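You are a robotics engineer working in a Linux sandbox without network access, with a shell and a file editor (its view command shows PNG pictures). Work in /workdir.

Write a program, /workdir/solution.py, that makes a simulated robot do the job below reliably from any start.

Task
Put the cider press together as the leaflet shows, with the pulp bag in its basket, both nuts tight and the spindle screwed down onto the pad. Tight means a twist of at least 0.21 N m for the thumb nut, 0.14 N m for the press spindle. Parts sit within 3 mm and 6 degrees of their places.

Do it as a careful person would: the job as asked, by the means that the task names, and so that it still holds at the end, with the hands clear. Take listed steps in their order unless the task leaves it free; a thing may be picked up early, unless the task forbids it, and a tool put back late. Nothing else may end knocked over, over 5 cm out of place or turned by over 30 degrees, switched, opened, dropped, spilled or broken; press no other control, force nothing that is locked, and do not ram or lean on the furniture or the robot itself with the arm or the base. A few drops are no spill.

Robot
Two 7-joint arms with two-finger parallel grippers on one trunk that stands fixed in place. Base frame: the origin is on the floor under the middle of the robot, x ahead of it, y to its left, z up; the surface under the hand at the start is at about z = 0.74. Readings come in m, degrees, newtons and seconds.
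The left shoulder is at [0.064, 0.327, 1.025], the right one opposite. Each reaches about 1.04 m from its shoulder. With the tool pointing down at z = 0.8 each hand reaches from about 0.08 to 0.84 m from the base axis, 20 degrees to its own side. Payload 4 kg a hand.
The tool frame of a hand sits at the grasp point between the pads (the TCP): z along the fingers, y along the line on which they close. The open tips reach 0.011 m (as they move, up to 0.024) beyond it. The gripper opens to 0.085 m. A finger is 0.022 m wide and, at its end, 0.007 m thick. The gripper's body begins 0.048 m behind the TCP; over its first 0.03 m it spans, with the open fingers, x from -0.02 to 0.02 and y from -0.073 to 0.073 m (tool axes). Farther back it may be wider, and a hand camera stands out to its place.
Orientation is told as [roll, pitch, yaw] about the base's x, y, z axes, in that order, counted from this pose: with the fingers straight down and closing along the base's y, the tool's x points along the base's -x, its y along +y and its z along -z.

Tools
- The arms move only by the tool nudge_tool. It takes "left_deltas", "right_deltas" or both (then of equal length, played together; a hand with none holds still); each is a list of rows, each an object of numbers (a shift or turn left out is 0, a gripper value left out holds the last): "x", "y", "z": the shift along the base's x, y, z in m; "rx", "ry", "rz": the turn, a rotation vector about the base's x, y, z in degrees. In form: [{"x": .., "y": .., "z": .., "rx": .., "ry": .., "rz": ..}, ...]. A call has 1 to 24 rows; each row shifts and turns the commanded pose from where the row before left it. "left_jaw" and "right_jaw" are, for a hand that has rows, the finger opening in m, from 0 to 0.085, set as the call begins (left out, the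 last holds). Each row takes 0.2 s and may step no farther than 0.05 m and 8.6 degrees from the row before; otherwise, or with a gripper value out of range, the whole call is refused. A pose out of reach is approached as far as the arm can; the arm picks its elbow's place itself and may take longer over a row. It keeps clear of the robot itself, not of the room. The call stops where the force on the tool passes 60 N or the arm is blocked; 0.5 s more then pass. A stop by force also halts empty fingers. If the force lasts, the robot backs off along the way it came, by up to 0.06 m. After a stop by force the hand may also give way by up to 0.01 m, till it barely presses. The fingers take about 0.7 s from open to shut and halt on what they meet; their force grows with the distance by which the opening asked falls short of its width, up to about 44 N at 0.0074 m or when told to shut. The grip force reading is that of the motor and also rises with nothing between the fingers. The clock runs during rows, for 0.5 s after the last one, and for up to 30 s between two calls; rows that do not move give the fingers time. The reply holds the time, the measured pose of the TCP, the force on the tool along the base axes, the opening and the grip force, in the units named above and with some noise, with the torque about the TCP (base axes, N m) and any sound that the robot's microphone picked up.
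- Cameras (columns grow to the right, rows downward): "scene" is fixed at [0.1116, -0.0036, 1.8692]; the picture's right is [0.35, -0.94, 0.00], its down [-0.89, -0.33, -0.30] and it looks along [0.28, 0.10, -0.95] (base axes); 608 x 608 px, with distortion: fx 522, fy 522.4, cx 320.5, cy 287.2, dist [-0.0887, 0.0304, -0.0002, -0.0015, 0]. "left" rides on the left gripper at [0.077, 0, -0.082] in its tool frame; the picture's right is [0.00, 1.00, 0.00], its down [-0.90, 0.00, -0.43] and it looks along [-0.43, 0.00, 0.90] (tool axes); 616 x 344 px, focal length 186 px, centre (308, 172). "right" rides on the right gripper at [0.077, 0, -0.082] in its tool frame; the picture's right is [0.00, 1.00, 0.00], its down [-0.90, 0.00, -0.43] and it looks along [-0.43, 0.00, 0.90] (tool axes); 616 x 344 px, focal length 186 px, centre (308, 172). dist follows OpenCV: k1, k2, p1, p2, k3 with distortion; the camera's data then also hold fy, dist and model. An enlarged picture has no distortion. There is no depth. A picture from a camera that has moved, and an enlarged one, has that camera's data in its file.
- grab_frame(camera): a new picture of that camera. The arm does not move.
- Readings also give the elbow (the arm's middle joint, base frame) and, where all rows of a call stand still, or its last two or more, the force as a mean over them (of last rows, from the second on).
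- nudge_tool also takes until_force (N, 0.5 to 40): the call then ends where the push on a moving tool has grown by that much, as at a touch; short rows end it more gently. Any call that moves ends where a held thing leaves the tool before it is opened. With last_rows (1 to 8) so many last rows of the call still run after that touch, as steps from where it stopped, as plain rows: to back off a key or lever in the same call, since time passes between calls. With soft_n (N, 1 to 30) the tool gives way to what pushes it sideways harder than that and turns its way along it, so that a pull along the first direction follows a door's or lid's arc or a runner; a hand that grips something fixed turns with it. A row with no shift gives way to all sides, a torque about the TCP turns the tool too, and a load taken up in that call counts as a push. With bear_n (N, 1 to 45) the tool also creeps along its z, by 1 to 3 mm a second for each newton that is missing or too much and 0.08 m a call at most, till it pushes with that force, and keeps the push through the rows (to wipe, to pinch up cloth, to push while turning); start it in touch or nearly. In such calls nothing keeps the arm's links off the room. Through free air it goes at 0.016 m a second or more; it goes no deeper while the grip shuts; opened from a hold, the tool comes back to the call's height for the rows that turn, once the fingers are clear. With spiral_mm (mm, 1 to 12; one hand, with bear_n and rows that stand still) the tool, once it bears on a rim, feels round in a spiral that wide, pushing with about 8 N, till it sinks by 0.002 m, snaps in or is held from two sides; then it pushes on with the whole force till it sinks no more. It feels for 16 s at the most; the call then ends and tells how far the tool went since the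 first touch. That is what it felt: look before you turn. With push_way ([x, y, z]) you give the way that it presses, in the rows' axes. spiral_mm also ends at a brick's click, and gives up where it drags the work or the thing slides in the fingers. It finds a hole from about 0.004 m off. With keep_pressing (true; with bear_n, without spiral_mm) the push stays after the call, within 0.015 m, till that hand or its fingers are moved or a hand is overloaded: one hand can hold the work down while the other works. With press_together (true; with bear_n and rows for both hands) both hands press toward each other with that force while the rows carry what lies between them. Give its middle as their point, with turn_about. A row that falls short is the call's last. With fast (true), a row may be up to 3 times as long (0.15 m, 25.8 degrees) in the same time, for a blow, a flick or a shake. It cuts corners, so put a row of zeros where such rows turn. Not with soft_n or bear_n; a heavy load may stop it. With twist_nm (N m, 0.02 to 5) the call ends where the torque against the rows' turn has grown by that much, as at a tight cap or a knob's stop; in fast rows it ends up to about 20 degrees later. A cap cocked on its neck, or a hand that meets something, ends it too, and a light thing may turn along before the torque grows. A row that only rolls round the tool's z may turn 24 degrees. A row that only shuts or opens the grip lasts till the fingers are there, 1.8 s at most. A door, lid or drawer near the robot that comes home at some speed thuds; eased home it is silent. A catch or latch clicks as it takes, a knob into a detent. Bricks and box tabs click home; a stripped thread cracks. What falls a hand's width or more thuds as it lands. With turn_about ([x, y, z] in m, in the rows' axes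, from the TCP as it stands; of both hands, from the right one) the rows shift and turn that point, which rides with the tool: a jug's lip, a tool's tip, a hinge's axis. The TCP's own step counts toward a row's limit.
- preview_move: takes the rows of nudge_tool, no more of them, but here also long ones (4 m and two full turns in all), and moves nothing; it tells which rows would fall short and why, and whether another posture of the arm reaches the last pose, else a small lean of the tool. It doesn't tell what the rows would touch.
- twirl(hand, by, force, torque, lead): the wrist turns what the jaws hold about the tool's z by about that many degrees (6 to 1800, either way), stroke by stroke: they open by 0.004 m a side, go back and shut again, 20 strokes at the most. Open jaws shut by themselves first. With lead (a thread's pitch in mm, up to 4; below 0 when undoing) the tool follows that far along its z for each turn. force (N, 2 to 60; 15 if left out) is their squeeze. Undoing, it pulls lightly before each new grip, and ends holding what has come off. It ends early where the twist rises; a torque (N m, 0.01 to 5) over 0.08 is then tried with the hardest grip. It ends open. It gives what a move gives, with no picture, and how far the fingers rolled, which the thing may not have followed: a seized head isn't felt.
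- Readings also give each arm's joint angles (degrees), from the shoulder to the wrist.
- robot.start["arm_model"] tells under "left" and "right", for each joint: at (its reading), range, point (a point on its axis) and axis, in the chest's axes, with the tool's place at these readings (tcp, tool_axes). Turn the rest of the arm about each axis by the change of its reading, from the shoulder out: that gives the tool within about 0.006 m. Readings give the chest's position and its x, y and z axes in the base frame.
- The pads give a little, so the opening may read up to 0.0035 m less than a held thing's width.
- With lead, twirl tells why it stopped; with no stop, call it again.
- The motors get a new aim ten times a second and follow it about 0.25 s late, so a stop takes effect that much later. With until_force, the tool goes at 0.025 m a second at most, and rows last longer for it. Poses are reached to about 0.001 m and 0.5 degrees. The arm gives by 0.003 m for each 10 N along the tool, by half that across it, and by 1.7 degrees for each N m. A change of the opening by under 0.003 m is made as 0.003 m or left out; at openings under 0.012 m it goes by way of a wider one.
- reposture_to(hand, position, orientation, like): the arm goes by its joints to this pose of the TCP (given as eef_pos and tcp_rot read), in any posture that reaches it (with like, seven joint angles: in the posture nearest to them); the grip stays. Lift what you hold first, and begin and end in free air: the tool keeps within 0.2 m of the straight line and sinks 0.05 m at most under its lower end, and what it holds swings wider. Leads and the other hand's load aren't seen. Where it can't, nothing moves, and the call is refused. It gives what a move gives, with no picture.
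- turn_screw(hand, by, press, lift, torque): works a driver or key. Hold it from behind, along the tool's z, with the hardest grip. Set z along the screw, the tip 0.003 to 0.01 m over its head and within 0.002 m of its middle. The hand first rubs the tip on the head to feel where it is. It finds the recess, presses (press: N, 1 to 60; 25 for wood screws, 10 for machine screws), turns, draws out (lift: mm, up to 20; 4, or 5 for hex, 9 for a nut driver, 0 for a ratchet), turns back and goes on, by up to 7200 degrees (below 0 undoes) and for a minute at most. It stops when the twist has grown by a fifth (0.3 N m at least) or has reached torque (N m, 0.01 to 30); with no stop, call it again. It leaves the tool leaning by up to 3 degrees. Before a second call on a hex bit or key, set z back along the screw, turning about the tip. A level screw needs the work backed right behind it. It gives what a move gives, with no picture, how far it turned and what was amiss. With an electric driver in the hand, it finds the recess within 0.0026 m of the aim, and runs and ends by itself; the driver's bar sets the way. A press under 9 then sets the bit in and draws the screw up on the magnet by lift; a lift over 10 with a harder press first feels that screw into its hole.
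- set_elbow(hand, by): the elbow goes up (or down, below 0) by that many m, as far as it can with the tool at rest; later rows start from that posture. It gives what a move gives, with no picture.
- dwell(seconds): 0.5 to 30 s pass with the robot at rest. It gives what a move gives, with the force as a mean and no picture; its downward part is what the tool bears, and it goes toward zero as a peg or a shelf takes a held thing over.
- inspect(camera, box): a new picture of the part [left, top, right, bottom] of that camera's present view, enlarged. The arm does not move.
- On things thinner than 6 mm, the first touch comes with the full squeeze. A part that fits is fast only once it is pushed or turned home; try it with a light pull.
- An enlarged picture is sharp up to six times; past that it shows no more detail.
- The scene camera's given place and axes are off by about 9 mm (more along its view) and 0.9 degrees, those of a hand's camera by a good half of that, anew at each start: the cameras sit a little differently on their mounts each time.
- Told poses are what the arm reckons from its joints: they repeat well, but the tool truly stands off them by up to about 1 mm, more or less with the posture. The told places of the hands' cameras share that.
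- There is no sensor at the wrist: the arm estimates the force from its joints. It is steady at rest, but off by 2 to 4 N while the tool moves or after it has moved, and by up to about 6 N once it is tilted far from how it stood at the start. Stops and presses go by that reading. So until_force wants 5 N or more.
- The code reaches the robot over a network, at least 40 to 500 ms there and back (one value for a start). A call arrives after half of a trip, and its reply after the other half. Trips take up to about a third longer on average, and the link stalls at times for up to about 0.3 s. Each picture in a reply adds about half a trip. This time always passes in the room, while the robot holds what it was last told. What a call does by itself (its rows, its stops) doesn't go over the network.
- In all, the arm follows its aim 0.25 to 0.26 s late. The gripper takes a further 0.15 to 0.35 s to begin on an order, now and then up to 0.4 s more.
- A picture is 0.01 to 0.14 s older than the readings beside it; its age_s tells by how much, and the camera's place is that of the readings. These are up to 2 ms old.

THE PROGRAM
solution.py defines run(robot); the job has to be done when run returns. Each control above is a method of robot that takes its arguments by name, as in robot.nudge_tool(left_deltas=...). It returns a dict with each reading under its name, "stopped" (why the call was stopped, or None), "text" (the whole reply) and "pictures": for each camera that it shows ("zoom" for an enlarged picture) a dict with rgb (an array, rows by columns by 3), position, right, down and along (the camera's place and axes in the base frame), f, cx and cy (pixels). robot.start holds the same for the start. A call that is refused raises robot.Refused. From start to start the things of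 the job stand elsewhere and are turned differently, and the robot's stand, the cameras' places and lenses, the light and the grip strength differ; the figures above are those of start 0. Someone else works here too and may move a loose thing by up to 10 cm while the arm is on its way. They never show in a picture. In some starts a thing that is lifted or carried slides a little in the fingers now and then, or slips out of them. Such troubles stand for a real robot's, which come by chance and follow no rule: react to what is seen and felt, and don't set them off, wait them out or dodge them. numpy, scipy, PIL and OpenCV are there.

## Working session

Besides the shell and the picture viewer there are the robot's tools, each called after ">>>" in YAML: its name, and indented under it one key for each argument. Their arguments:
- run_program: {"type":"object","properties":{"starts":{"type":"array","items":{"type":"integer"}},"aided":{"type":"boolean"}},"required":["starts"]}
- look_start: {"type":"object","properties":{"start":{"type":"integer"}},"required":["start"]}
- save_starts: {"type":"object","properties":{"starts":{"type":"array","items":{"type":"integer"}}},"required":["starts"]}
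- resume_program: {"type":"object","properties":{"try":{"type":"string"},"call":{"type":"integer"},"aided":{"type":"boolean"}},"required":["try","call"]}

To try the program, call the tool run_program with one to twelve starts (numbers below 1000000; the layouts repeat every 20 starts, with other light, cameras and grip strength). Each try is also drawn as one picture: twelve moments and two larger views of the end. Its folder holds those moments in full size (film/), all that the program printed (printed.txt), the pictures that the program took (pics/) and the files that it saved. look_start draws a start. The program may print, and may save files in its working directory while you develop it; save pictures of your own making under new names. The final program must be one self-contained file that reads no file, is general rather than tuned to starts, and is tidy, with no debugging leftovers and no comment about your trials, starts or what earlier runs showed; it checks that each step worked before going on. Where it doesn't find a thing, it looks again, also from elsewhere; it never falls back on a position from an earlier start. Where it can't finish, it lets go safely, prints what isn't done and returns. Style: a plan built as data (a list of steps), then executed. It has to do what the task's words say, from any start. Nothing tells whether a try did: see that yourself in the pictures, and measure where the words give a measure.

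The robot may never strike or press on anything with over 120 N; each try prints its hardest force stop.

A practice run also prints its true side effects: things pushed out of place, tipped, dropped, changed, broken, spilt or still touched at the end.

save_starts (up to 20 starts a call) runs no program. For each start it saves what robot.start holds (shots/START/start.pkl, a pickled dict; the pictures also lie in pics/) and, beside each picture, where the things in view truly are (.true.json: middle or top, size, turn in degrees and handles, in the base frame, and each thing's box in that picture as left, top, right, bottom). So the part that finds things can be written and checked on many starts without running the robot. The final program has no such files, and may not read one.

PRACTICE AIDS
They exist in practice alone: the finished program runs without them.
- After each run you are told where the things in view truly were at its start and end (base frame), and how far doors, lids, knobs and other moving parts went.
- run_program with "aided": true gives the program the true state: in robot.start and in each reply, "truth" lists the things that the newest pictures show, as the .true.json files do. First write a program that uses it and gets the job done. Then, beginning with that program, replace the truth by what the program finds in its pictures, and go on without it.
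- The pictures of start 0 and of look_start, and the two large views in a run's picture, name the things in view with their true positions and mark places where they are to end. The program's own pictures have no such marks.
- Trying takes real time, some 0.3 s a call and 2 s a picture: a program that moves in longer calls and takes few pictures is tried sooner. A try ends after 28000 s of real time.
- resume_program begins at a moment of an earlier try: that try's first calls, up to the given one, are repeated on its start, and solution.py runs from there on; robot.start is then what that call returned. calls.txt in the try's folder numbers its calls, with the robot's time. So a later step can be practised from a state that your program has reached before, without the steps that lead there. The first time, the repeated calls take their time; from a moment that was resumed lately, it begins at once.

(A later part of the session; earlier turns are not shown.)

```bash
cd /workdir && cat src/e_arm.py
```

```text
# ---------------------------------------------------------------- arms

class Setback(Exception):
    """A step did not go as it should; it may be tried again."""


class Missing(Setback):
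    complaint = "is not where it should be"

    def __init__(self, thing):
        super().__init__(f"the {thing.kind.name} {self.complaint}")
        self.thing = thing


class Dropped(Missing):
    complaint = "slipped out of the fingers"


def tool_pose(position, yaw, pitch=0.0):
    """The tool pointing down, its fingers swung away from its camera by pitch, then turned by yaw."""
    return frame(position, turn([0, -pitch, 0]) @ TOOL_DOWN, yaw)


def spin_of(start, goal):
    """The turn about the vertical from one pose to another."""
    change = Rotation.from_matrix(goal[:3, :3] @ start[:3, :3].T).as_quat()
    return wrap(2 * math.degrees(math.atan2(change[2], change[3])))


def between(start, goal, laps=0, step=0.04, angle=8.0):
    """Poses from start to goal on a straight line, with so many extra turns about the vertical."""
    spin = spin_of(start, goal) + 360 * laps
    swing = rotvec(turn([0, 0, -spin]) @ goal[:3, :3] @ start[:3, :3].T)
    shift = goal[:3, 3] - start[:3, 3]
    count = max(1, math.ceil(np.linalg.norm(shift) / step), math.ceil(math.hypot(spin, *swing) / angle))
    return [frame(start[:3, 3] + shift * s, turn(swing * s) @ start[:3, :3], spin * s)
            for s in np.arange(1, count + 1) / count]


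class Linkage:
    """The joints of one arm."""

    def __init__(self, model, chest):
        self.zero, self.limits = np.array(model["at"]), np.array(model["range"])
        self.points = apply(chest, model["point"])
        self.axes = unit(np.array(model["axis"]) @ chest[:3, :3].T)
        self.tool = chest @ frame(model["tcp"], Rotation.from_matrix(np.array(model["tool_axes"]).T).as_matrix())

    def forward(self, joints):
        """Tool pose, and the joints' points and axes."""
        chain, points, axes = np.eye(4), [], []
        for point, axis, spin in zip(self.points, self.axes, turn(self.axes * (joints - self.zero)[:, None])):
            points.append(apply(chain, point))
            axes.append(chain[:3, :3] @ axis)
            chain = chain @ frame(point - spin @ point, spin)
        return chain @ self.tool, np.array(points), np.array(axes)

    def solve(self, goal, joints, swivel=None, rounds=12):
        """Joints near the given ones that reach the goal, or None; swivel sets the third joint."""
        joints = np.array(joints, float)
        for _ in range(rounds):
            pose, points, axes = self.forward(joints)
            error = np.r_[goal[:3, 3] - pose[:3, 3], 0.3 * np.radians(rotvec(goal[:3, :3] @ pose[:3, :3].T))]
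            jacobian = np.r_[np.cross(axes, pose[:3, 3] - points).T, 0.3 * axes.T]
            if swivel is not None:
                error = np.r_[error, 0.1 * math.radians(swivel - joints[2])]
                jacobian = np.r_[jacobian, 0.1 * np.eye(7)[2:3]]
            if np.linalg.norm(error) < 1e-3:
                return joints
            change = jacobian.T @ np.linalg.solve(jacobian @ jacobian.T + 1e-4 * np.eye(len(error)), error)
            joints += np.degrees(change * min(1.0, 0.5 / np.abs(change).max()))
        return None

    def solve_along(self, path, joints):
        for pose in path:
            joints = None if joints is None else self.solve(pose, joints)
        return joints

    def follow(self, path, joints, room):
        """The joints after a path and their least margin to a limit on it; None if the arm cannot go there."""
        margin = 360.0
        for pose in path[(len(path) - 1) % 3::3]:
            joints = self.solve(pose, joints)
            if joints is None:
                return None
            margin = min(margin, (joints - self.limits[:, 0]).min(), (self.limits[:, 1] - joints).min())
            points = self.forward(joints)[1]
            forearm = np.linspace(points[3], points[5], 6)
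            if margin < 2 or room.gap(room.vast, np.eye(4), forearm) < 0.06:
                return None
        return joints, float(margin)


class Arm:
    """One arm with its hand and camera."""

    def __init__(self, robot, side, scene):
        self.robot, self.side, self.scene = robot, side, scene
        self.sign = 1 if side == "left" else -1
        start = robot.start
        chest = frame(start["chest position"], np.array(start["chest axes"]).T)
        self.linkage = Linkage(start["arm_model"][side], chest)
        self.shoulder = self.linkage.points[1]
        self.home = tool_pose([0.42, 0.45 * self.sign, 1.08], 90 * self.sign)
        self.home_joints = self.linkage.solve(self.home, [-35, 12, -25, 88, 5, 80, 100], -25, 60)
        self.mount = np.eye(4)
        self.offset = start[side + "_eef_pos"] - View(start["pictures"][side], self.mount, 0.085).tool[:3, 3]
        self.held, self.hold, self.grip, self.held_width = None, None, None, 0.0
        self.note(start)
        self.aim = self.pose

    def note(self, reply):
        """Take in the readings of a reply."""
        def reading(name):
            return np.array(reply[f"{self.side}_{name}"])
        rotation = Rotation.from_euler("xyz", reading("tcp_rot"), degrees=True).as_matrix() @ TOOL_DOWN
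        self.pose = frame(reading("eef_pos") - self.offset, rotation)
        self.joints, self.opening = reading("joint angles"), float(reading("gripper_width"))
        self.reply = reply
        if self.held:
            self.held.pose = self.pose @ self.hold
            if self.opening < self.held_width - 0.004:
                lost, self.held = self.held, None
                lost.held = False
                self.aim = self.pose
                raise Dropped(lost)

    def error(self, goal):
        """The shift (m) and the turn (degrees) that are missing to a pose."""
        return goal[:3, 3] - self.pose[:3, 3], rotvec(goal[:3, :3] @ self.pose[:3, :3].T)

    def play(self, path, opening=None, **options):
        """Run along these poses; False if the arm was stopped or fell short."""
        if opening is not None and not self.held:
            options[self.side + "_jaw"] = float(opening)
        for first in range(0, len(path), 24):
            rows = []
            for pose in path[first:first + 24]:
                step = np.r_[pose[:3, 3] - self.aim[:3, 3], rotvec(pose[:3, :3] @ self.aim[:3, :3].T)]
                rows.append(dict(zip(("x", "y", "z", "rx", "ry", "rz"), step.tolist())))
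                self.aim = pose
            self.note(self.robot.nudge_tool(**{self.side + "_deltas": rows}, **options))
            shift, spin = self.error(self.aim)
            if self.reply["stopped"] or np.linalg.norm(shift) > 0.012 or np.linalg.norm(spin) > 4:
                self.aim = self.pose
                return False
        return True

    def glide(self, goal, opening=None, step=0.02):
        """Go straight to a pose through free air."""
        if not self.play(between(self.aim, goal, step=step), opening):
            raise Setback(f"the {self.side} arm was held up")

    def settle(self, goal):
        """Take out what is left of the error to a pose."""
        for count in range(4):
            shift, spin = self.error(goal)
            slack = 1 + count / 3
            if np.linalg.norm(shift * [1, 1, 0.4]) < 0.0004 * slack and np.linalg.norm(spin) < 0.35 * slack:
                return
            self.glide(frame(self.aim[:3, 3] + 0.8 * shift, turn(0.8 * spin) @ self.aim[:3, :3]))

    def feel(self, goal, force=8, step=0.004, **options):
        """Go straight toward a pose until something is touched; True if something was."""
        return not self.play(between(self.aim, goal, step=step), until_force=force, **options)

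    def jaws(self, opening):
        self.play([self.aim], opening)

    def twirl(self, thread):
        """Turn what stands between the fingers down its thread; True if it was tight from the outset."""
        self.note(self.robot.twirl(hand=self.side, by=720, force=15, torque=thread.torque, lead=thread.pitch))
        self.aim = self.pose
        rolled = float(re.search(r"fingers rolled: ([-\d.]+)", self.reply["text"]).group(1))
        return "torque asked for" in (self.reply["stopped"] or "") and rolled < 45

    def dots(self, opening):
        """Points on the hand and on what it holds."""
        load = [apply(self.hold, self.held.kind.dots)] if self.held else []
        return np.concatenate([*hand_dots(round(opening, 3)), *load])

    def route(self, goal, opening=0.0):
        """A path to a pose over all that is in the way, or None; what the hand holds is kept low."""
        start, room = self.aim, self.scene.room()
        dots = self.dots(self.opening if self.held else max(self.opening, opening))
        ends = np.array([start[2, 3], goal[2, 3]])
        wrist = self.joints[6] - self.sign * (spin_of(start, goal) - wrap(self.bearing(goal) - self.bearing(start)))
        for laps in (n for n in (0, 1, -1) if abs(wrist - 360 * self.sign * n) < 200):
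            across = [start, *between(start, goal, laps, 0.03)]
            least = maximum_filter1d([room.least_height(pose, dots) for pose in across], 3)
            least[[0, -1]] = np.maximum(least[[0, -1]], ends)
            slopes = 0.035 * np.abs(np.arange(len(across)) - np.arange(len(across))[:, None])
            for extra in (0, 0.05, 0.12):
                heights = (least.clip((ends.min() if self.held else ends.max()) + extra) - slopes).max(1)
                over = [at_height(pose, z) for pose, z in zip(across, heights)]
                path = (between(start, over[0], step=0.025) * bool(heights[0] > ends[0]) + over[1:]
                        + between(over[-1], goal, step=0.025) * bool(heights[-1] > ends[1]))
                if self.linkage.follow(path, self.joints, room):
                    return path
        return None

    def wrist_at(self, pose):
        """About where the last joint stands at a pose."""
        spin = spin_of(self.home, pose) - wrap(self.bearing(pose) - self.bearing(self.home))
        return wrap(self.home_joints[6] - self.sign * spin)

    def reaches(self, path):
        """Whether the arm can follow these poses in its usual posture, with room to spare."""
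        laps = round((self.home_joints[6] - self.wrist_at(path[0])) * self.sign / 360 - spin_of(self.home, path[0]) / 360)
        room = self.scene.room()
        found = self.linkage.solve_along(between(self.home, path[0], laps, 0.15, 30), self.home_joints)
        found = found is not None and self.linkage.follow([p for p in path for _ in range(3)], found, room)
        return bool(found) and found[1] > 4

    def bearing(self, pose):
        """The direction from the shoulder to a pose."""
        return math.degrees(math.atan2(*(pose[:3, 3] - self.shoulder)[1::-1]))

    def travel(self, goal, opening=None):
        """Go to a pose, clear of the things on the table."""
        path = self.route(goal, opening or 0.0)
        if path is None:
            raise Setback(f"the {self.side} arm finds no way")
        if not self.play(path, opening):
            raise Setback(f"the {self.side} arm was held up")

    def rise(self, least=0.0):
        """Lift the hand straight up, clear of what is round it."""
        self.play(between(self.aim, self.above(raised(self.aim, least)), step=0.015))
        if np.linalg.norm(self.error(self.aim)[0]) > 0.0013:
            self.aim = self.pose

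    def above(self, pose, opening=None):
        """A pose, raised till the hand is well clear there."""
        dots = self.dots(self.opening if opening is None else opening)
        return at_height(pose, max(pose[2, 3], self.scene.room().least_height(pose, dots)))

    def go_home(self):
        """Go aside, and into the usual posture."""
        lifted = at_height(self.aim, max(self.aim[2, 3], self.home[2, 3]))
        self.play(self.route(self.home) or between(self.aim, lifted, step=0.025))
        if np.abs(self.joints - self.home_joints).max() > 12:
            angles = Rotation.from_matrix(self.home[:3, :3] @ TOOL_DOWN).as_euler("xyz", degrees=True)
            self.note(self.robot.reposture_to(hand=self.side, position=(self.home[:3, 3] + self.offset).tolist(),
                                              orientation=angles.tolist(), like=self.home_joints.tolist()))
            self.aim = self.pose

    def window_on(self, points):
        """The part of the camera's view that holds these points."""
        local = apply(inverse(self.pose @ MOUNT @ self.mount), points)
        pixels = (local[:, :2] / local[:, 2:].clip(0.01) * FOCAL + FULL_VIEW / 2).clip(0, FULL_VIEW)
        half = FULL_VIEW / 2 * ((np.ptp(pixels, axis=0) + 20) / FULL_VIEW).max().clip(1 / 5, 1)
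        middle = ((pixels.min(0) + pixels.max(0)) / 2).clip(half, FULL_VIEW - half)
        return [*(middle - half), *(middle + half)]

    def picture(self, window=(0, 0, *FULL_VIEW)):
        """A picture of a part of the camera's view."""
        reply = self.robot.inspect(camera=self.side, box=[round(edge) for edge in window])
        load = [(self.held.kind.shape, self.hold)] if self.held else []
        return View(reply["pictures"]["zoom"], self.mount, self.opening, load)

    def look_at(self, shape, pose):
        """A close picture of a shape, with room for it to be a little off."""
        corners = apply(pose, shape.corners())
        return self.picture(self.window_on(np.concatenate([corners + shift for shift in (0.005, -0.005)])))

    def face(self, point, distance, yaw, pitches=(0, 12, -12, 24, -24, 36, -36)):
        """Bring the camera to look at a point; False if it cannot get there."""
        for pitch in pitches:
            pose = tool_pose([0, 0, 0], yaw, pitch)
            pose = shifted(pose, point - apply(pose @ MOUNT, turn([12, 0, 0]) @ UP * distance))
            if self.above(pose, 0.085)[2, 3] <= pose[2, 3] + 0.002 and self.route(pose, 0.085):
                self.travel(pose, 0.085)
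                return True
        return False
```

```bash
cd /workdir && sed -n 1,290p src/f_work.py
```

```text
# ---------------------------------------------------------------- the work

@dataclasses.dataclass
class Thread:
    pitch: float                        # mm
    length: float                       # how far above its seat the part begins to be screwed
    depth: float                        # how far the turning fingers reach down past the part's top
    torque: float
    stroke: float = 270                 # how far it is turned before it is first let go


@dataclasses.dataclass(eq=False)
class Place:
    """Where and how a thing is set down."""
    kind: Kind
    on: Kind                            # None for the table
    seat: np.ndarray                    # the thing's pose in the frame of what it goes on
    lead: float = 0.0                   # how far above the point of letting go the two first meet
    slack: float = 0.0035               # how much too high it may be let go
    lean: float = 17                    # how far the hand may lean there
    any_turn: bool = False
    search: bool = False                # whether the way in may be felt for
    mark: Shape = None                  # what shows the place best, in the frame of the seat
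    stands: tuple = ((0.013, 0.011, -0.006), (0, 0, 0))     # from where the hand looks at it (tool axes)
    thread: Thread = None

    def entries(self, seat):
        """The poses in which a thing may be let go, for a seat in the base frame."""
        turns = [frame(yaw=yaw) for yaw in range(0, 360, 15)] if self.any_turn else self.kind.turns()
        return [raised(seat, self.thread.length if self.thread else 0.0) @ spin for spin in turns]


@dataclasses.dataclass
class Grasp:
    arm: Arm
    grip: Grip
    tool: np.ndarray
    place: Place


RACK_HOLE = Place(SPINDLE, RACK, frame([0, 0.072, 0.006]), 0.021, 0.012, 60, any_turn=True, search=True,
                  mark=Shape([], box((-9, 9), (-9, 9), (19, 20)), rectangle((-6.6, 6.6), (-6.6, 6.6), 21)),
                  stands=((0, 0.035, 0), (0, -0.03, 0)))


def on_table(kind, pose, any_turn=False):
    return Place(kind, None, pose, slack=0.012, lean=60, any_turn=any_turn)


def most_like(poses, pose):
    """That of the poses which is turned most nearly like a given one."""
    return min(poses, key=lambda other: np.linalg.norm(other[:3, :3] - pose[:3, :3]))


class Job:
    def __init__(self, robot):
        self.robot, self.scene = robot, Scene()
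        self.arms = [Arm(robot, side, self.scene) for side in ("left", "right")]
        self.viewpoints = itertools.cycle([(0.48, 90), (0.38, 120), (0.54, 60)])
        self.views, self.outline = [], None

    def support(self, place):
        return self.scene.of(place.on)[0] if place.on else None

    def seat(self, place):
        return self.support(place).pose @ place.seat if place.on else place.seat

    def nearest_arms(self, thing):
        return sorted(self.arms, key=lambda arm: np.linalg.norm(arm.shoulder - thing.pose[:3, 3]))

    def make_room(self, arm):
        """Send the other arm aside."""
        for other in self.arms:
            if other is not arm and apart(other.aim, other.home) > 0.01:
                other.go_home()

    # ------------------------------------------------------------ looking

    def scan(self, arm, x, yaw):
        """Pictures of this arm's half of the table."""
        self.make_room(arm)
        views = []
        for y in (0.47, 0.26, 0.04):
            pose = tool_pose([0, 0, 0], arm.sign * yaw, -12)
            pose = shifted(pose, [x, arm.sign * y, 1.14] - apply(pose @ MOUNT, [0, 0, 0]))
            if arm.route(pose, 0.085):
                arm.travel(pose, 0.085)
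                views.append(arm.picture((90, 0, 526, 244)))
        return views

    def calibrate(self, arm, views):
        """Find how the camera sits on the hand, from the finger pads and from views round the base."""
        arm.jaws(0.06)
        pads = [arm.picture((180, 165, 436, 308))]
        mount_by_pads(pads[0])
        base = self.scene.search(BASE, views)
        if base is None:
            raise Setback("the press base is not to be seen")
        middle, round_views = apply(base, [0, 0, 0.05]), []
        for yaw in (30, 130, 215, 300):
            if arm.face(middle, 0.33, arm.bearing(base) + arm.sign * yaw):
                round_views.append(arm.picture(arm.window_on(apply(base, BASE.shape.corners() * [0.9, 0.9, 0.6]))))
        arm.jaws(0.085)
        pads.append(arm.picture((160, 160, 456, 325)))
        seen = [refine(BASE, base, [view], (), 12)[0] for view in round_views]
        base = mount_by_turns(round_views, seen)
        fit(BASE.shape, base, round_views + views[-1:], (3, 3, 1, 0, 0, 1), pad_views=pads, widths=(4, 3, 3, 2, 2, 1.5, 1.2, 1.2, 1.2))

    def survey(self):
        """Calibrate the cameras and find all that is on the table; each time from another viewpoint."""
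        scene, viewpoint = self.scene, next(self.viewpoints)
        self.clear_hands()
        for arm in self.arms:
            views = self.scan(arm, *viewpoint)
            self.calibrate(arm, views)
            self.views += views
        for kind, count in INVENTORY:
            while len(scene.of(kind)) < count and scene.add(kind, self.views):
                pass
            if len(scene.of(kind)) < count and kind is not APPLE:
                raise Setback(f"no {kind.name} is to be seen")
        self.outline = cv2.convexHull(np.float32([t.pose[:2, 3] for t in scene.things if t.kind is not APPLE]))
        scene.surveyed = True

    def look_round(self, arm, thing, distance, radius):
        """Pictures of a thing and what is round it, from two sides."""
        middle, views = middle_of(thing.kind, thing.pose), []
        middle[2] = middle[2] if thing.on else min(middle[2], TABLE + 0.05)
        square = middle + np.array([(-1, -1, 0), (-1, 1, 0), (1, -1, 0), (1, 1, 0)]) * radius
        for yaw in (120, 230, 180, 60, 300):
            if len(views) < 2 and arm.face(middle, distance, arm.bearing(thing.pose) + arm.sign * yaw):
                views.append(arm.picture(arm.window_on(square)))
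        return views

    def locate(self, thing, views):
        """Find a thing in these views, near where it was."""
        scene = self.scene
        root, *others = scene.supports(thing)
        pose = scene.search(root.kind, views, Grid.about(root.pose, 0.27), [root, *scene.carried_by(root)], root.pose)
        if pose is None:
            raise Missing(root)
        scene.move(root, pose)
        for other in others:
            self.relocate(other, views, 3)

    def relocate(self, thing, views, span):
        """Correct the pose of a thing that cannot be far off."""
        pose, share = refine(thing.kind, thing.pose, views, self.scene.solids(thing), span)
        if share < 0.4:
            raise Missing(thing)
        self.scene.move(thing, pose)

    def check_hold(self, arm, view, knocked):
        """See how the thing sits in the fingers: it may have slid down, rolled or, by a knock, tilted."""
        kind, pose, best = arm.held.kind, view.tool @ arm.hold, 0.0
        axes = frame(apply(view.tool, UP * (reach_of_tips(arm.opening) - arm.grip.depth / 2000)), yaw=yaw_of(view.tool))
        doubt = np.maximum(kind.play, np.array([0, 0, 0, 0.5, 2, 0]) * knocked)
        shifts, tilts, rolls = (starts if doubt[k] > 1 else (0,) for k, starts in
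                                ((0, (0, -2, 2)), (4, (0, -4, 4)), (5, range(-24, 25, 8))))
        for slide, shift, tilt, roll in itertools.product((0, 3, 6, 9, 12), shifts, tilts, rolls):
            start = nudged(pose, axes, np.array([shift, 0, -slide, 0, tilt, 0])) @ frame(yaw=roll)
            found, share = fit(kind.shape, start, [view], doubt, axes)
            change = inverse(axes) @ found @ inverse(pose) @ axes
            cost = np.abs(np.r_[1000 * change[:3, 3], rotvec(change[:3, :3])]) @ [0.015, 0, 0.004, 0.015, 0.025, 0.003]
            merit = share * (1 - cost / (1 + 2 * knocked))
            if merit > best:
                arm.hold, best = inverse(view.tool) @ found, merit

    # ------------------------------------------------------------ choosing

    def landings(self, arm, place, hold, opening):
        """Tool poses that bring a thing to its place, best first."""
        room = self.scene.room()
        tools = [entry @ inverse(hold) for entry in place.entries(self.seat(place))]
        tools = [t for t in tools if t[2, 2] < 0 and lean_of(t) <= place.lean]
        wrist = -arm.sign * place.thread.stroke / 2 if place.thread else 20
        for tool in sorted(tools, key=lambda t: abs(arm.wrist_at(t) - wrist)):
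            if (room.gap(room.near, tool, hand_dots(opening)[1]) > 0.004
                    and arm.reaches([raised(tool, place.lead + 0.06), tool])):
                yield tool

    def landing(self, arm, place):
        """The best tool pose that brings what the arm holds to a place, or None."""
        tools = self.landings(arm, place, arm.hold, arm.grip.opening / 1000)
        return next((tool for tool in tools if arm.route(arm.above(raised(tool, place.lead + 0.015)))), None)

    def grasp_for(self, arm, thing, place, near=None):
        """The best way for this arm to take a thing and bring it to a place, or None."""
        kind, options = thing.kind, []
        turns, grips = (kind.turns(), kind.grips) if upright(thing.pose) else ([np.eye(4)], kind.lying_grips)
        for (rank, grip), spin, flip in itertools.product(enumerate(grips), turns, (0, 180)):
            point = apply(thing.pose @ spin, np.array(grip.point) / 1000)
            across = (thing.pose @ spin)[:3, :3] @ grip.across
            depth = min(grip.depth / 1000, point[2] - TABLE - 0.0015)
            for order, pitch in enumerate(grip.pitches):
                tool = tool_pose(point, math.degrees(math.atan2(-across[0], across[1])) + flip, pitch)
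                along = (depth - 0.011 * abs(math.sin(math.radians(pitch)))) / math.cos(math.radians(pitch))
                tool = tool @ frame([0, 0, along - reach_of_tips(grip.width / 1000)])
                cost = 60 * ((order + 1) // 2) + 10 * rank + abs(arm.wrist_at(tool) - 20)
                if near is not None:
                    cost = np.linalg.norm(rotvec(tool[:3, :3] @ near[:3, :3].T)) + 1000 * apart(tool, near)
                options.append((cost, len(options), grip, tool))
        room = self.scene.room(thing, *([thing.on] if thing.on else []))
        for _, _, grip, tool in sorted(options):
            ends, rest = hand_dots(grip.opening / 1000)
            if room.gap(room.tight, tool, ends) < 0.0005 or room.gap(room.near, tool, rest) < 0.004:
                continue
            if next(self.landings(arm, place, inverse(tool) @ thing.pose, grip.opening / 1000), None) is None:
                continue
            if arm.reaches([raised(tool, 0.06), tool]):
                return Grasp(arm, grip, tool, place)
        return None

    def choose(self, thing, place):
        """A grasp that brings a thing to its place, or else a stage nearer to it."""
        arms = self.nearest_arms(thing)
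        for stage in itertools.chain([place], self.stand_ups(thing, arms[0]), self.stages(thing, place, arms[0])):
            for arm in arms[:1 + (abs(thing.pose[1, 3]) < 0.2)]:
                grasp = self.grasp_for(arm, thing, stage)
                if grasp:
                    return grasp
        raise Setback(f"there is no way to take the {thing.kind.name}")

    def spots(self, thing, rest, arm, yaws=(0, 30, -30, 60, -60, 90, -90, 120, -120, 150, -150, 180)):
        """A pose on the table, moved to the roomiest parts of it and turned by these yaws."""
        room = self.scene.room(thing)
        free = cv2.distanceTransform(np.uint8(room.tight < TABLE + 0.002), cv2.DIST_L2, 3) * room.grid.cell
        points = room.grid.points(0)[::10, ::10].reshape(-1, 3)
        points = points[[cv2.pointPolygonTest(self.outline, tuple(p[:2]), False) > 0 for p in points]]
        rest = shifted(rest, -middle_of(thing.kind, rest) * [1, 1, 0])
        radius = np.linalg.norm(apply(rest, thing.kind.dots)[:, :2], axis=1).max()
        points = points[room.grid.read(free, points) > radius + 0.02]
        for _ in range(3):
            if not len(points):
                return
            stretch = np.abs(np.linalg.norm(points[:, :2] - arm.shoulder[:2], axis=1) - 0.42)
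            merit = room.grid.read(free, points).clip(0, 0.13) - 0.3 * stretch - 0.05 * np.abs(points[:, 1] - thing.pose[1, 3])
            point = points[merit.argmax()]
            points = points[np.linalg.norm(points - point, axis=1) > 0.1]
            yield from (frame(point, yaw=yaw) @ rest for yaw in yaws)

    def stand_ups(self, thing, arm):
        """Places where a thing that lies can be stood up."""
        if upright(thing.pose) and not thing.held:
            return []
        if thing.kind is SPINDLE:
            return [RACK_HOLE]
        return [on_table(thing.kind, pose, True) for pose in self.spots(thing, frame(UP * TABLE), arm, (0,))]

    def stages(self, thing, place, arm):
        """Places on the table from which a thing could be taken better."""
        rest = at_height(frame(yaw=yaw_of(thing.pose)), TABLE) if upright(thing.pose) else lying(thing.kind, thing.pose)
        for pose in self.spots(thing, rest, arm):
            there, thing.held = Thing(thing.kind, pose), True
            better = any(self.grasp_for(arm, there, stage) for stage in (place, *self.stand_ups(there, arm)))
            thing.held = False
            if better:
                yield on_table(thing.kind, pose)

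    # ------------------------------------------------------------ handling

    def take(self, thing, place):
        """Pick a thing up; gives the grasp, which tells where it goes."""
        grasp = self.choose(thing, place)
        for _ in range(4):
            arm, opening, before = grasp.arm, grasp.grip.opening / 1000, thing.pose
            self.make_room(arm)
            if upright(thing.pose):
                arm.travel(arm.above(raised(grasp.tool, grasp.grip.depth / 1000 + 0.04), opening), opening)
                self.locate(thing, [arm.picture()])
            else:
                self.locate(thing, self.look_round(arm, thing, 0.22, 0.08))
            if apart(before, thing.pose) < 0.012:
                grasp = self.grasp_for(arm, thing, grasp.place, grasp.tool)
                if grasp:
                    self.close_on(thing, grasp)
                    return grasp
            grasp = self.choose(thing, place)
        raise Setback(f"the {thing.kind.name} does not keep still")

    def close_on(self, thing, grasp):
        """Go down to a thing, grip it and lift it."""
        arm, grip, tool = grasp.arm, grasp.grip, grasp.tool
        mouth = raised(tool, grip.depth / 1000 + 0.008)
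        if apart(arm.aim, tool) > 0.015 or np.linalg.norm(arm.error(tool)[1]) > 6:
            arm.travel(arm.above(mouth, grip.opening / 1000), grip.opening / 1000)
        arm.glide(at_height(tool, arm.aim[2, 3]), grip.opening / 1000)
        touched = arm.feel(mouth, step=0.005) or arm.feel(tool)
        if touched and arm.pose[2, 3] - tool[2, 3] > 0.0025:
            arm.rise(0.02)
```

```bash
cd /workdir && sed -n 291,530p src/f_work.py; cat src/g_plan.py src/z_main.py
```

```text
            raise Setback(f"the fingers met something on their way to the {thing.kind.name}")
        arm.settle(raised(tool, 0.001 * touched))
        arm.jaws(0.0)
        if abs(arm.opening + 0.001 - grip.width / 1000) > 0.004:
            arm.jaws(grip.opening / 1000)
            arm.rise(0.02)
            raise Setback(f"the fingers missed the {thing.kind.name}")
        hold = inverse(arm.pose) @ thing.pose
        hold[1, 3] -= apply(inverse(arm.pose) @ tool, [0, 0, 0])[1]
        arm.held, arm.hold, arm.grip, arm.held_width = thing, hold, grip, arm.opening
        thing.held, thing.on = True, None
        arm.rise(0.03)

    def line_up(self, arm, place, tool, knocked):
        """Hold the thing over its place and look at both; gives the corrected pose for the tool."""
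        thing, supports = arm.held, self.scene.supports(self.support(place))
        sights = [(t.kind.shape, t.pose) for t in supports] + [(place.mark, self.seat(place))] * bool(place.mark)
        pictures = []
        for offset in place.stands:
            arm.travel(arm.above(raised(tool, place.lead + 0.015) @ frame(offset)))
            pictures.append([arm.look_at(*sight) for sight in [(thing.kind.shape, thing.pose), *sights]])
        (first, second), *views = zip(*pictures)
        self.check_hold(arm, second.shared_with(first), knocked)
        for support, its_views in zip(supports, views):
            self.relocate(support, its_views, 5)
        seat = self.seat(place)
        if place.mark:
            seen = sweep(place.mark, seat, views[-1], (3, 3, 0, 0, 0, 0))
            seen, share = fit(place.mark, seen, views[-1], (2, 2, 0, 0, 0, 0 if place.any_turn else 1))
            seat = seen if share > 0.4 else seat
        return most_like([entry @ inverse(arm.hold) for entry in place.entries(seat)], tool)

    def lower(self, arm, place, tool, search):
        """Bring the held thing down to where it is let go; True if it got there."""
        arm.glide(at_height(tool, arm.aim[2, 3]))
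        mouth = raised(tool, place.lead + 0.005)
        if not arm.feel(mouth, step=0.005):
            arm.settle(mouth)
            arm.feel(raised(arm.aim, -place.lead - 0.011), force=10, step=0.0025)
        if search and 0.001 < arm.pose[2, 3] - tool[2, 3] < place.lead + 0.003:
            arm.play([arm.aim] * 2, bear_n=10, spiral_mm=3, push_way=[0, 0, -1])
            arm.aim = arm.pose
        return -0.008 < arm.pose[2, 3] - tool[2, 3] < place.slack

    def catch_thread(self, arm, place):
        """Turn the held thing under a light push; True if it then holds against a pull."""
        thing = arm.held
        top = thing.kind.shape.high * UP
        axis, tops = frame(apply(thing.pose, top)), [apply(thing.pose, top)]
        for _ in range(3):
            turns = np.linspace(0, -place.thread.stroke / 3, 13)[1:]
            arm.play([axis @ frame(yaw=yaw) @ inverse(axis) @ arm.aim for yaw in turns], bear_n=5)
            arm.aim = at_height(arm.aim, arm.pose[2, 3])
            tops.append(apply(thing.pose, top))
        caught = frame(np.r_[np.mean(tops, 0)[:2], thing.pose[2, 3]], yaw=yaw_of(thing.pose))
        arm.glide(raised(arm.aim, 0.002))
        if not arm.feel(raised(arm.aim, place.lead + 0.006), force=7, step=0.001):
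            return False
        thing.pose = caught
        return True

    def let_go(self, arm, on=None):
        thing, arm.held = arm.held, None
        thing.held, thing.on, thing.arm = False, on, arm
        arm.jaws(arm.grip.opening / 1000)
        if lean_of(arm.aim) > 30:
            arm.glide(shifted(arm.aim, -0.04 * unit(arm.aim[:3, 2] * [1, 1, 0.3])), step=0.01)
        arm.rise(arm.grip.depth / 1000 + 0.035)

    def put(self, arm, place):
        """Set the held thing down at a place."""
        thing, tool = arm.held, self.landing(arm, place)
        if tool is None:
            raise Setback(f"the {thing.kind.name} cannot be brought to its place like this")
        for attempt in range(3):
            tool = self.line_up(arm, place, tool, attempt > 0)
            if self.lower(arm, place, tool, place.search and attempt > 0):
                if not place.thread or self.catch_thread(arm, place):
                    return self.let_go(arm, self.support(place))
            arm.rise(0.01)
        raise Setback(f"the {thing.kind.name} does not go into its place")

    def fetch(self, thing, place):
        """Get a thing into a hand in such a way that it can go to its place; gives that arm."""
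        for arm in self.arms:
            if arm.held is thing:
                return arm
        for _ in range(5):
            grasp = self.take(thing, place)
            if grasp.place is place:
                return grasp.arm
            self.put(grasp.arm, grasp.place)
        raise Setback(f"the {thing.kind.name} cannot be taken the right way")

    def confirm(self, arm, thing, place):
        """See that a thing sits where it belongs."""
        shape, blockers = thing.kind.shape, self.scene.solids(thing)
        seat = most_like(place.entries(self.seat(place)), thing.pose)
        views = [arm.look_at(shape, seat)]
        thing.pose, share = refine(thing.kind, seat, views, blockers, 4)
        tipped, its_share = fit(shape, thing.pose, views, (2, 2, 2, 3, 3, 0), None, blockers, widths=(8, 6, 4, 3, 2, 1.5, 1.2))
        if max(share, its_share) < 0.35:
            raise Missing(thing)
        if its_share > 1.25 * share and (lean_of(tipped) > 3 or tipped[2, 3] - seat[2, 3] > 0.003):
            thing.pose = tipped
        elif apart(thing.pose, seat) < 0.003:
            return
        raise Setback(f"the {thing.kind.name} does not sit right")

    def touch_top(self, arm, thing):
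        """Feel with shut fingers how high a thing stands."""
        yaw = yaw_of(arm.aim) if apart(arm.aim, thing.pose) < 0.05 else arm.bearing(thing.pose) + 180
        tool = tool_pose(apply(thing.pose, thing.kind.shape.high * UP) + UP * reach_of_tips(0), yaw)
        arm.travel(arm.above(raised(tool, 0.012), 0.0), 0.0)
        if not arm.feel(raised(tool, -0.012), force=6, step=0.002):
            raise Missing(thing)
        thing.pose = raised(thing.pose, arm.pose[2, 3] - tool[2, 3])
        arm.glide(raised(arm.aim, 0.008))

    # ------------------------------------------------------------ the steps

    def fit_part(self, place):
        """Bring a part to its place, or onto the start of its thread."""
        loose = [t for t in self.scene.of(place.kind) if t.place is None]
        thing = next((t for t in loose if t.arm or t.held), loose[0])
        arm = self.fetch(thing, place)
        try:
            self.put(arm, place)
        except Dropped:
            if apart(thing.pose, self.seat(place)) > 0.02:
                raise
            thing.on, thing.arm = self.support(place), arm
            arm.jaws(arm.grip.opening / 1000)
            arm.rise(0.04)
        if not place.thread:
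            self.confirm(arm, thing, place)
        thing.place = place

    def tighten(self, place):
        """Run a part down its thread till the twist rises, and feel that it is down."""
        if not any(t.place is place for t in self.scene.things):
            self.fit_part(place)
        thing, thread = next(t for t in self.scene.things if t.place is place), place.thread
        arm, grip, tight = thing.arm, thing.kind.grips[0], False
        self.make_room(arm)
        for _ in range(8):
            self.touch_top(arm, thing)
            if tight and thing.pose[2, 3] - self.seat(place)[2, 3] < 0.003:
                return arm.rise(0.02)
            top = apply(thing.pose, thing.kind.shape.high * UP)
            tool = tool_pose(top + UP * (reach_of_tips(grip.width / 1000) - thread.depth), yaw_of(arm.aim))
            arm.jaws(grip.opening / 1000)
            if arm.feel(tool):
                raise Missing(thing)
            arm.settle(tool)
            tight = arm.twirl(thread)
            thing.pose = raised(thing.pose, arm.pose[2, 3] - tool[2, 3])
            arm.glide(raised(arm.aim, thread.depth + 0.012))
        raise Missing(thing)

    def clear_hands(self):
        for arm in self.arms:
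            arm.go_home()

    # ------------------------------------------------------------ setbacks

    def seek(self, thing):
        """Look for a thing that is not where it was: on what it stood on, round about, then all over the table."""
        scene = self.scene
        root, *others = scene.supports(thing)
        arms = [arm for arm in self.arms if arm.held] or self.nearest_arms(root)
        but = [root, *scene.carried_by(root)]
        self.make_room(arms[0])
        views = self.look_round(arms[0], root, 0.36, 0.22)
        pose = scene.search(root.kind, views, Grid.about(root.pose, 0.3), but, root.pose if others else None)
        if pose is None:
            viewpoint = next(self.viewpoints)
            pose = scene.search(root.kind, [view for arm in arms[::-1] for view in self.scan(arm, *viewpoint)], but=but)
        if pose is None:
            raise Missing(root)
        scene.move(root, pose)
        for other in others:
            try:
                self.relocate(other, self.look_round(arms[0], other, 0.22, 0.08), 8)
            except Missing:
                if other.place and not other.place.thread:
                    raise
                other.on, other.place = None, None
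                return self.seek(other)

    def park(self, arm):
        """Set down what the arm holds, so that it can be taken anew."""
        thing = arm.held
        spots = [on_table(thing.kind, pose) for pose in self.spots(thing, raised(thing.kind.rests[-1], TABLE), arm)]
        for place in spots + self.stand_ups(thing, arm):
            if self.landing(arm, place) is not None:
                return self.put(arm, place)

    def recover(self, setback):
        """Get back to a state from which a step can be tried again."""
        for arm in self.arms:
            arm.aim = arm.pose
            arm.rise()
        if isinstance(setback, Missing):
            return self.seek(setback.thing)
        for arm in self.arms:
            if arm.held:
                self.park(arm)

    def perform(self, step):
        """Do a step, trying again after setbacks."""
        setback, patience = None, 5.0
        while patience > 0:
            try:
                if setback:
                    self.recover(setback)
                return step.action(self, *step.details)
            except (Setback, self.robot.Refused) as new:
                setback = new
                patience -= 0.4 if isinstance(setback, Dropped) else 1
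                print(f"{step.text}: {setback}")
        raise setback

    def give_up(self):
        """Put down what the hands hold and take them away."""
        for arm in self.arms:
            with contextlib.suppress(Setback, self.robot.Refused):
                if arm.held:
                    self.recover(None)
            with contextlib.suppress(Setback, self.robot.Refused):
                if arm.held:
                    arm.feel(at_height(arm.aim, TABLE))
                    self.let_go(arm)
            with contextlib.suppress(Setback, self.robot.Refused):
                arm.go_home()

# ---------------------------------------------------------------- the plan

@dataclasses.dataclass
class Step:
    text: str
    action: callable
    details: tuple = ()


def fitting(text, *place, **options):
    return [Step(text, Job.fit_part, (Place(*place, **options),))]


def screwing(name, *place, **options):
    details = (Place(*place, lean=8, any_turn=True, **options),)
    return [Step(f"start {name} on its thread", Job.fit_part, details), Step(f"tighten {name}", Job.tighten, details)]


INVENTORY = [(BASE, 1), (LEAFLET, 1), (RACK, 1), (BEAM, 1), (RING, 1), (HOOP, 1), (PLATE, 1), (BAG, 1), (APPLE, 5),
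             (NUT, 2), (PAD, 1), (SPINDLE, 1)]
POST = 0.1183
ON_STUD = dict(lead=0.003, slack=0.005, search=True, mark=studs_shape([(0, 0)], 0, 10),
               stands=((-0.02, 0.012, 0), (-0.014, -0.004, 0)), thread=Thread(1.25, 0.0075, 0.0105, 0.4))
PLAN = [
    Step("find the parts", Job.survey),
    *fitting("set the pocket ring round the boss", RING, BASE, frame([0, 0, 0.036]), 0.006, search=True),
    *[step for k in range(8) for step in fitting(
        f"stand stave {k + 1} in its pocket", STAVE, RING, frame(yaw=22.5 + 45 * k) @ frame([0.054, 0, 0.004], yaw=90),
        0.02, 0.006)],
    *fitting("set the top hoop on the staves", HOOP, RING, frame([0, 0, 0.078]), 0.018, 0.009),
    *fitting("put the pulp bag in the basket", BAG, BASE, frame([0, 0, 0.042]), 0.09, 0.005),
    *fitting("lay the pressing plate on the bag", PLATE, BASE, frame([0, 0, 0.108]), 0.03),
    *fitting("set the pressure pad on the plate", PAD, PLATE, frame([0, 0, 0.024]), 0.007),
    *fitting("lay the cross beam over the studs", BEAM, BASE, frame([0, 0, 0.156]), 0.025, search=True,
             mark=studs_shape([(-1000 * POST, 0), (1000 * POST, 0)], 2, 26), stands=((0.025, 0.045, 0), (0.015, -0.045, 0))),
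    *screwing("the first thumb nut", NUT, BEAM, frame([POST, 0, 0.016]), **ON_STUD),
    *screwing("the second thumb nut", NUT, BEAM, frame([-POST, 0, 0.016]), **ON_STUD),
    *screwing("the spindle", SPINDLE, BEAM, frame([0, 0, -0.009]), 0.006, thread=Thread(4, 0.019, 0.0048, 0.3)),
    Step("take the hands away", Job.clear_hands),
]

def run(robot):
    job = Job(robot)
    for done, step in enumerate(PLAN):
        try:
            job.perform(step)
        except Exception as reason:
            print(f"Stopped: {reason}. Not done: " + "; ".join(step.text for step in PLAN[done:]))
            return job.give_up()
    print("The press is put together.")
```

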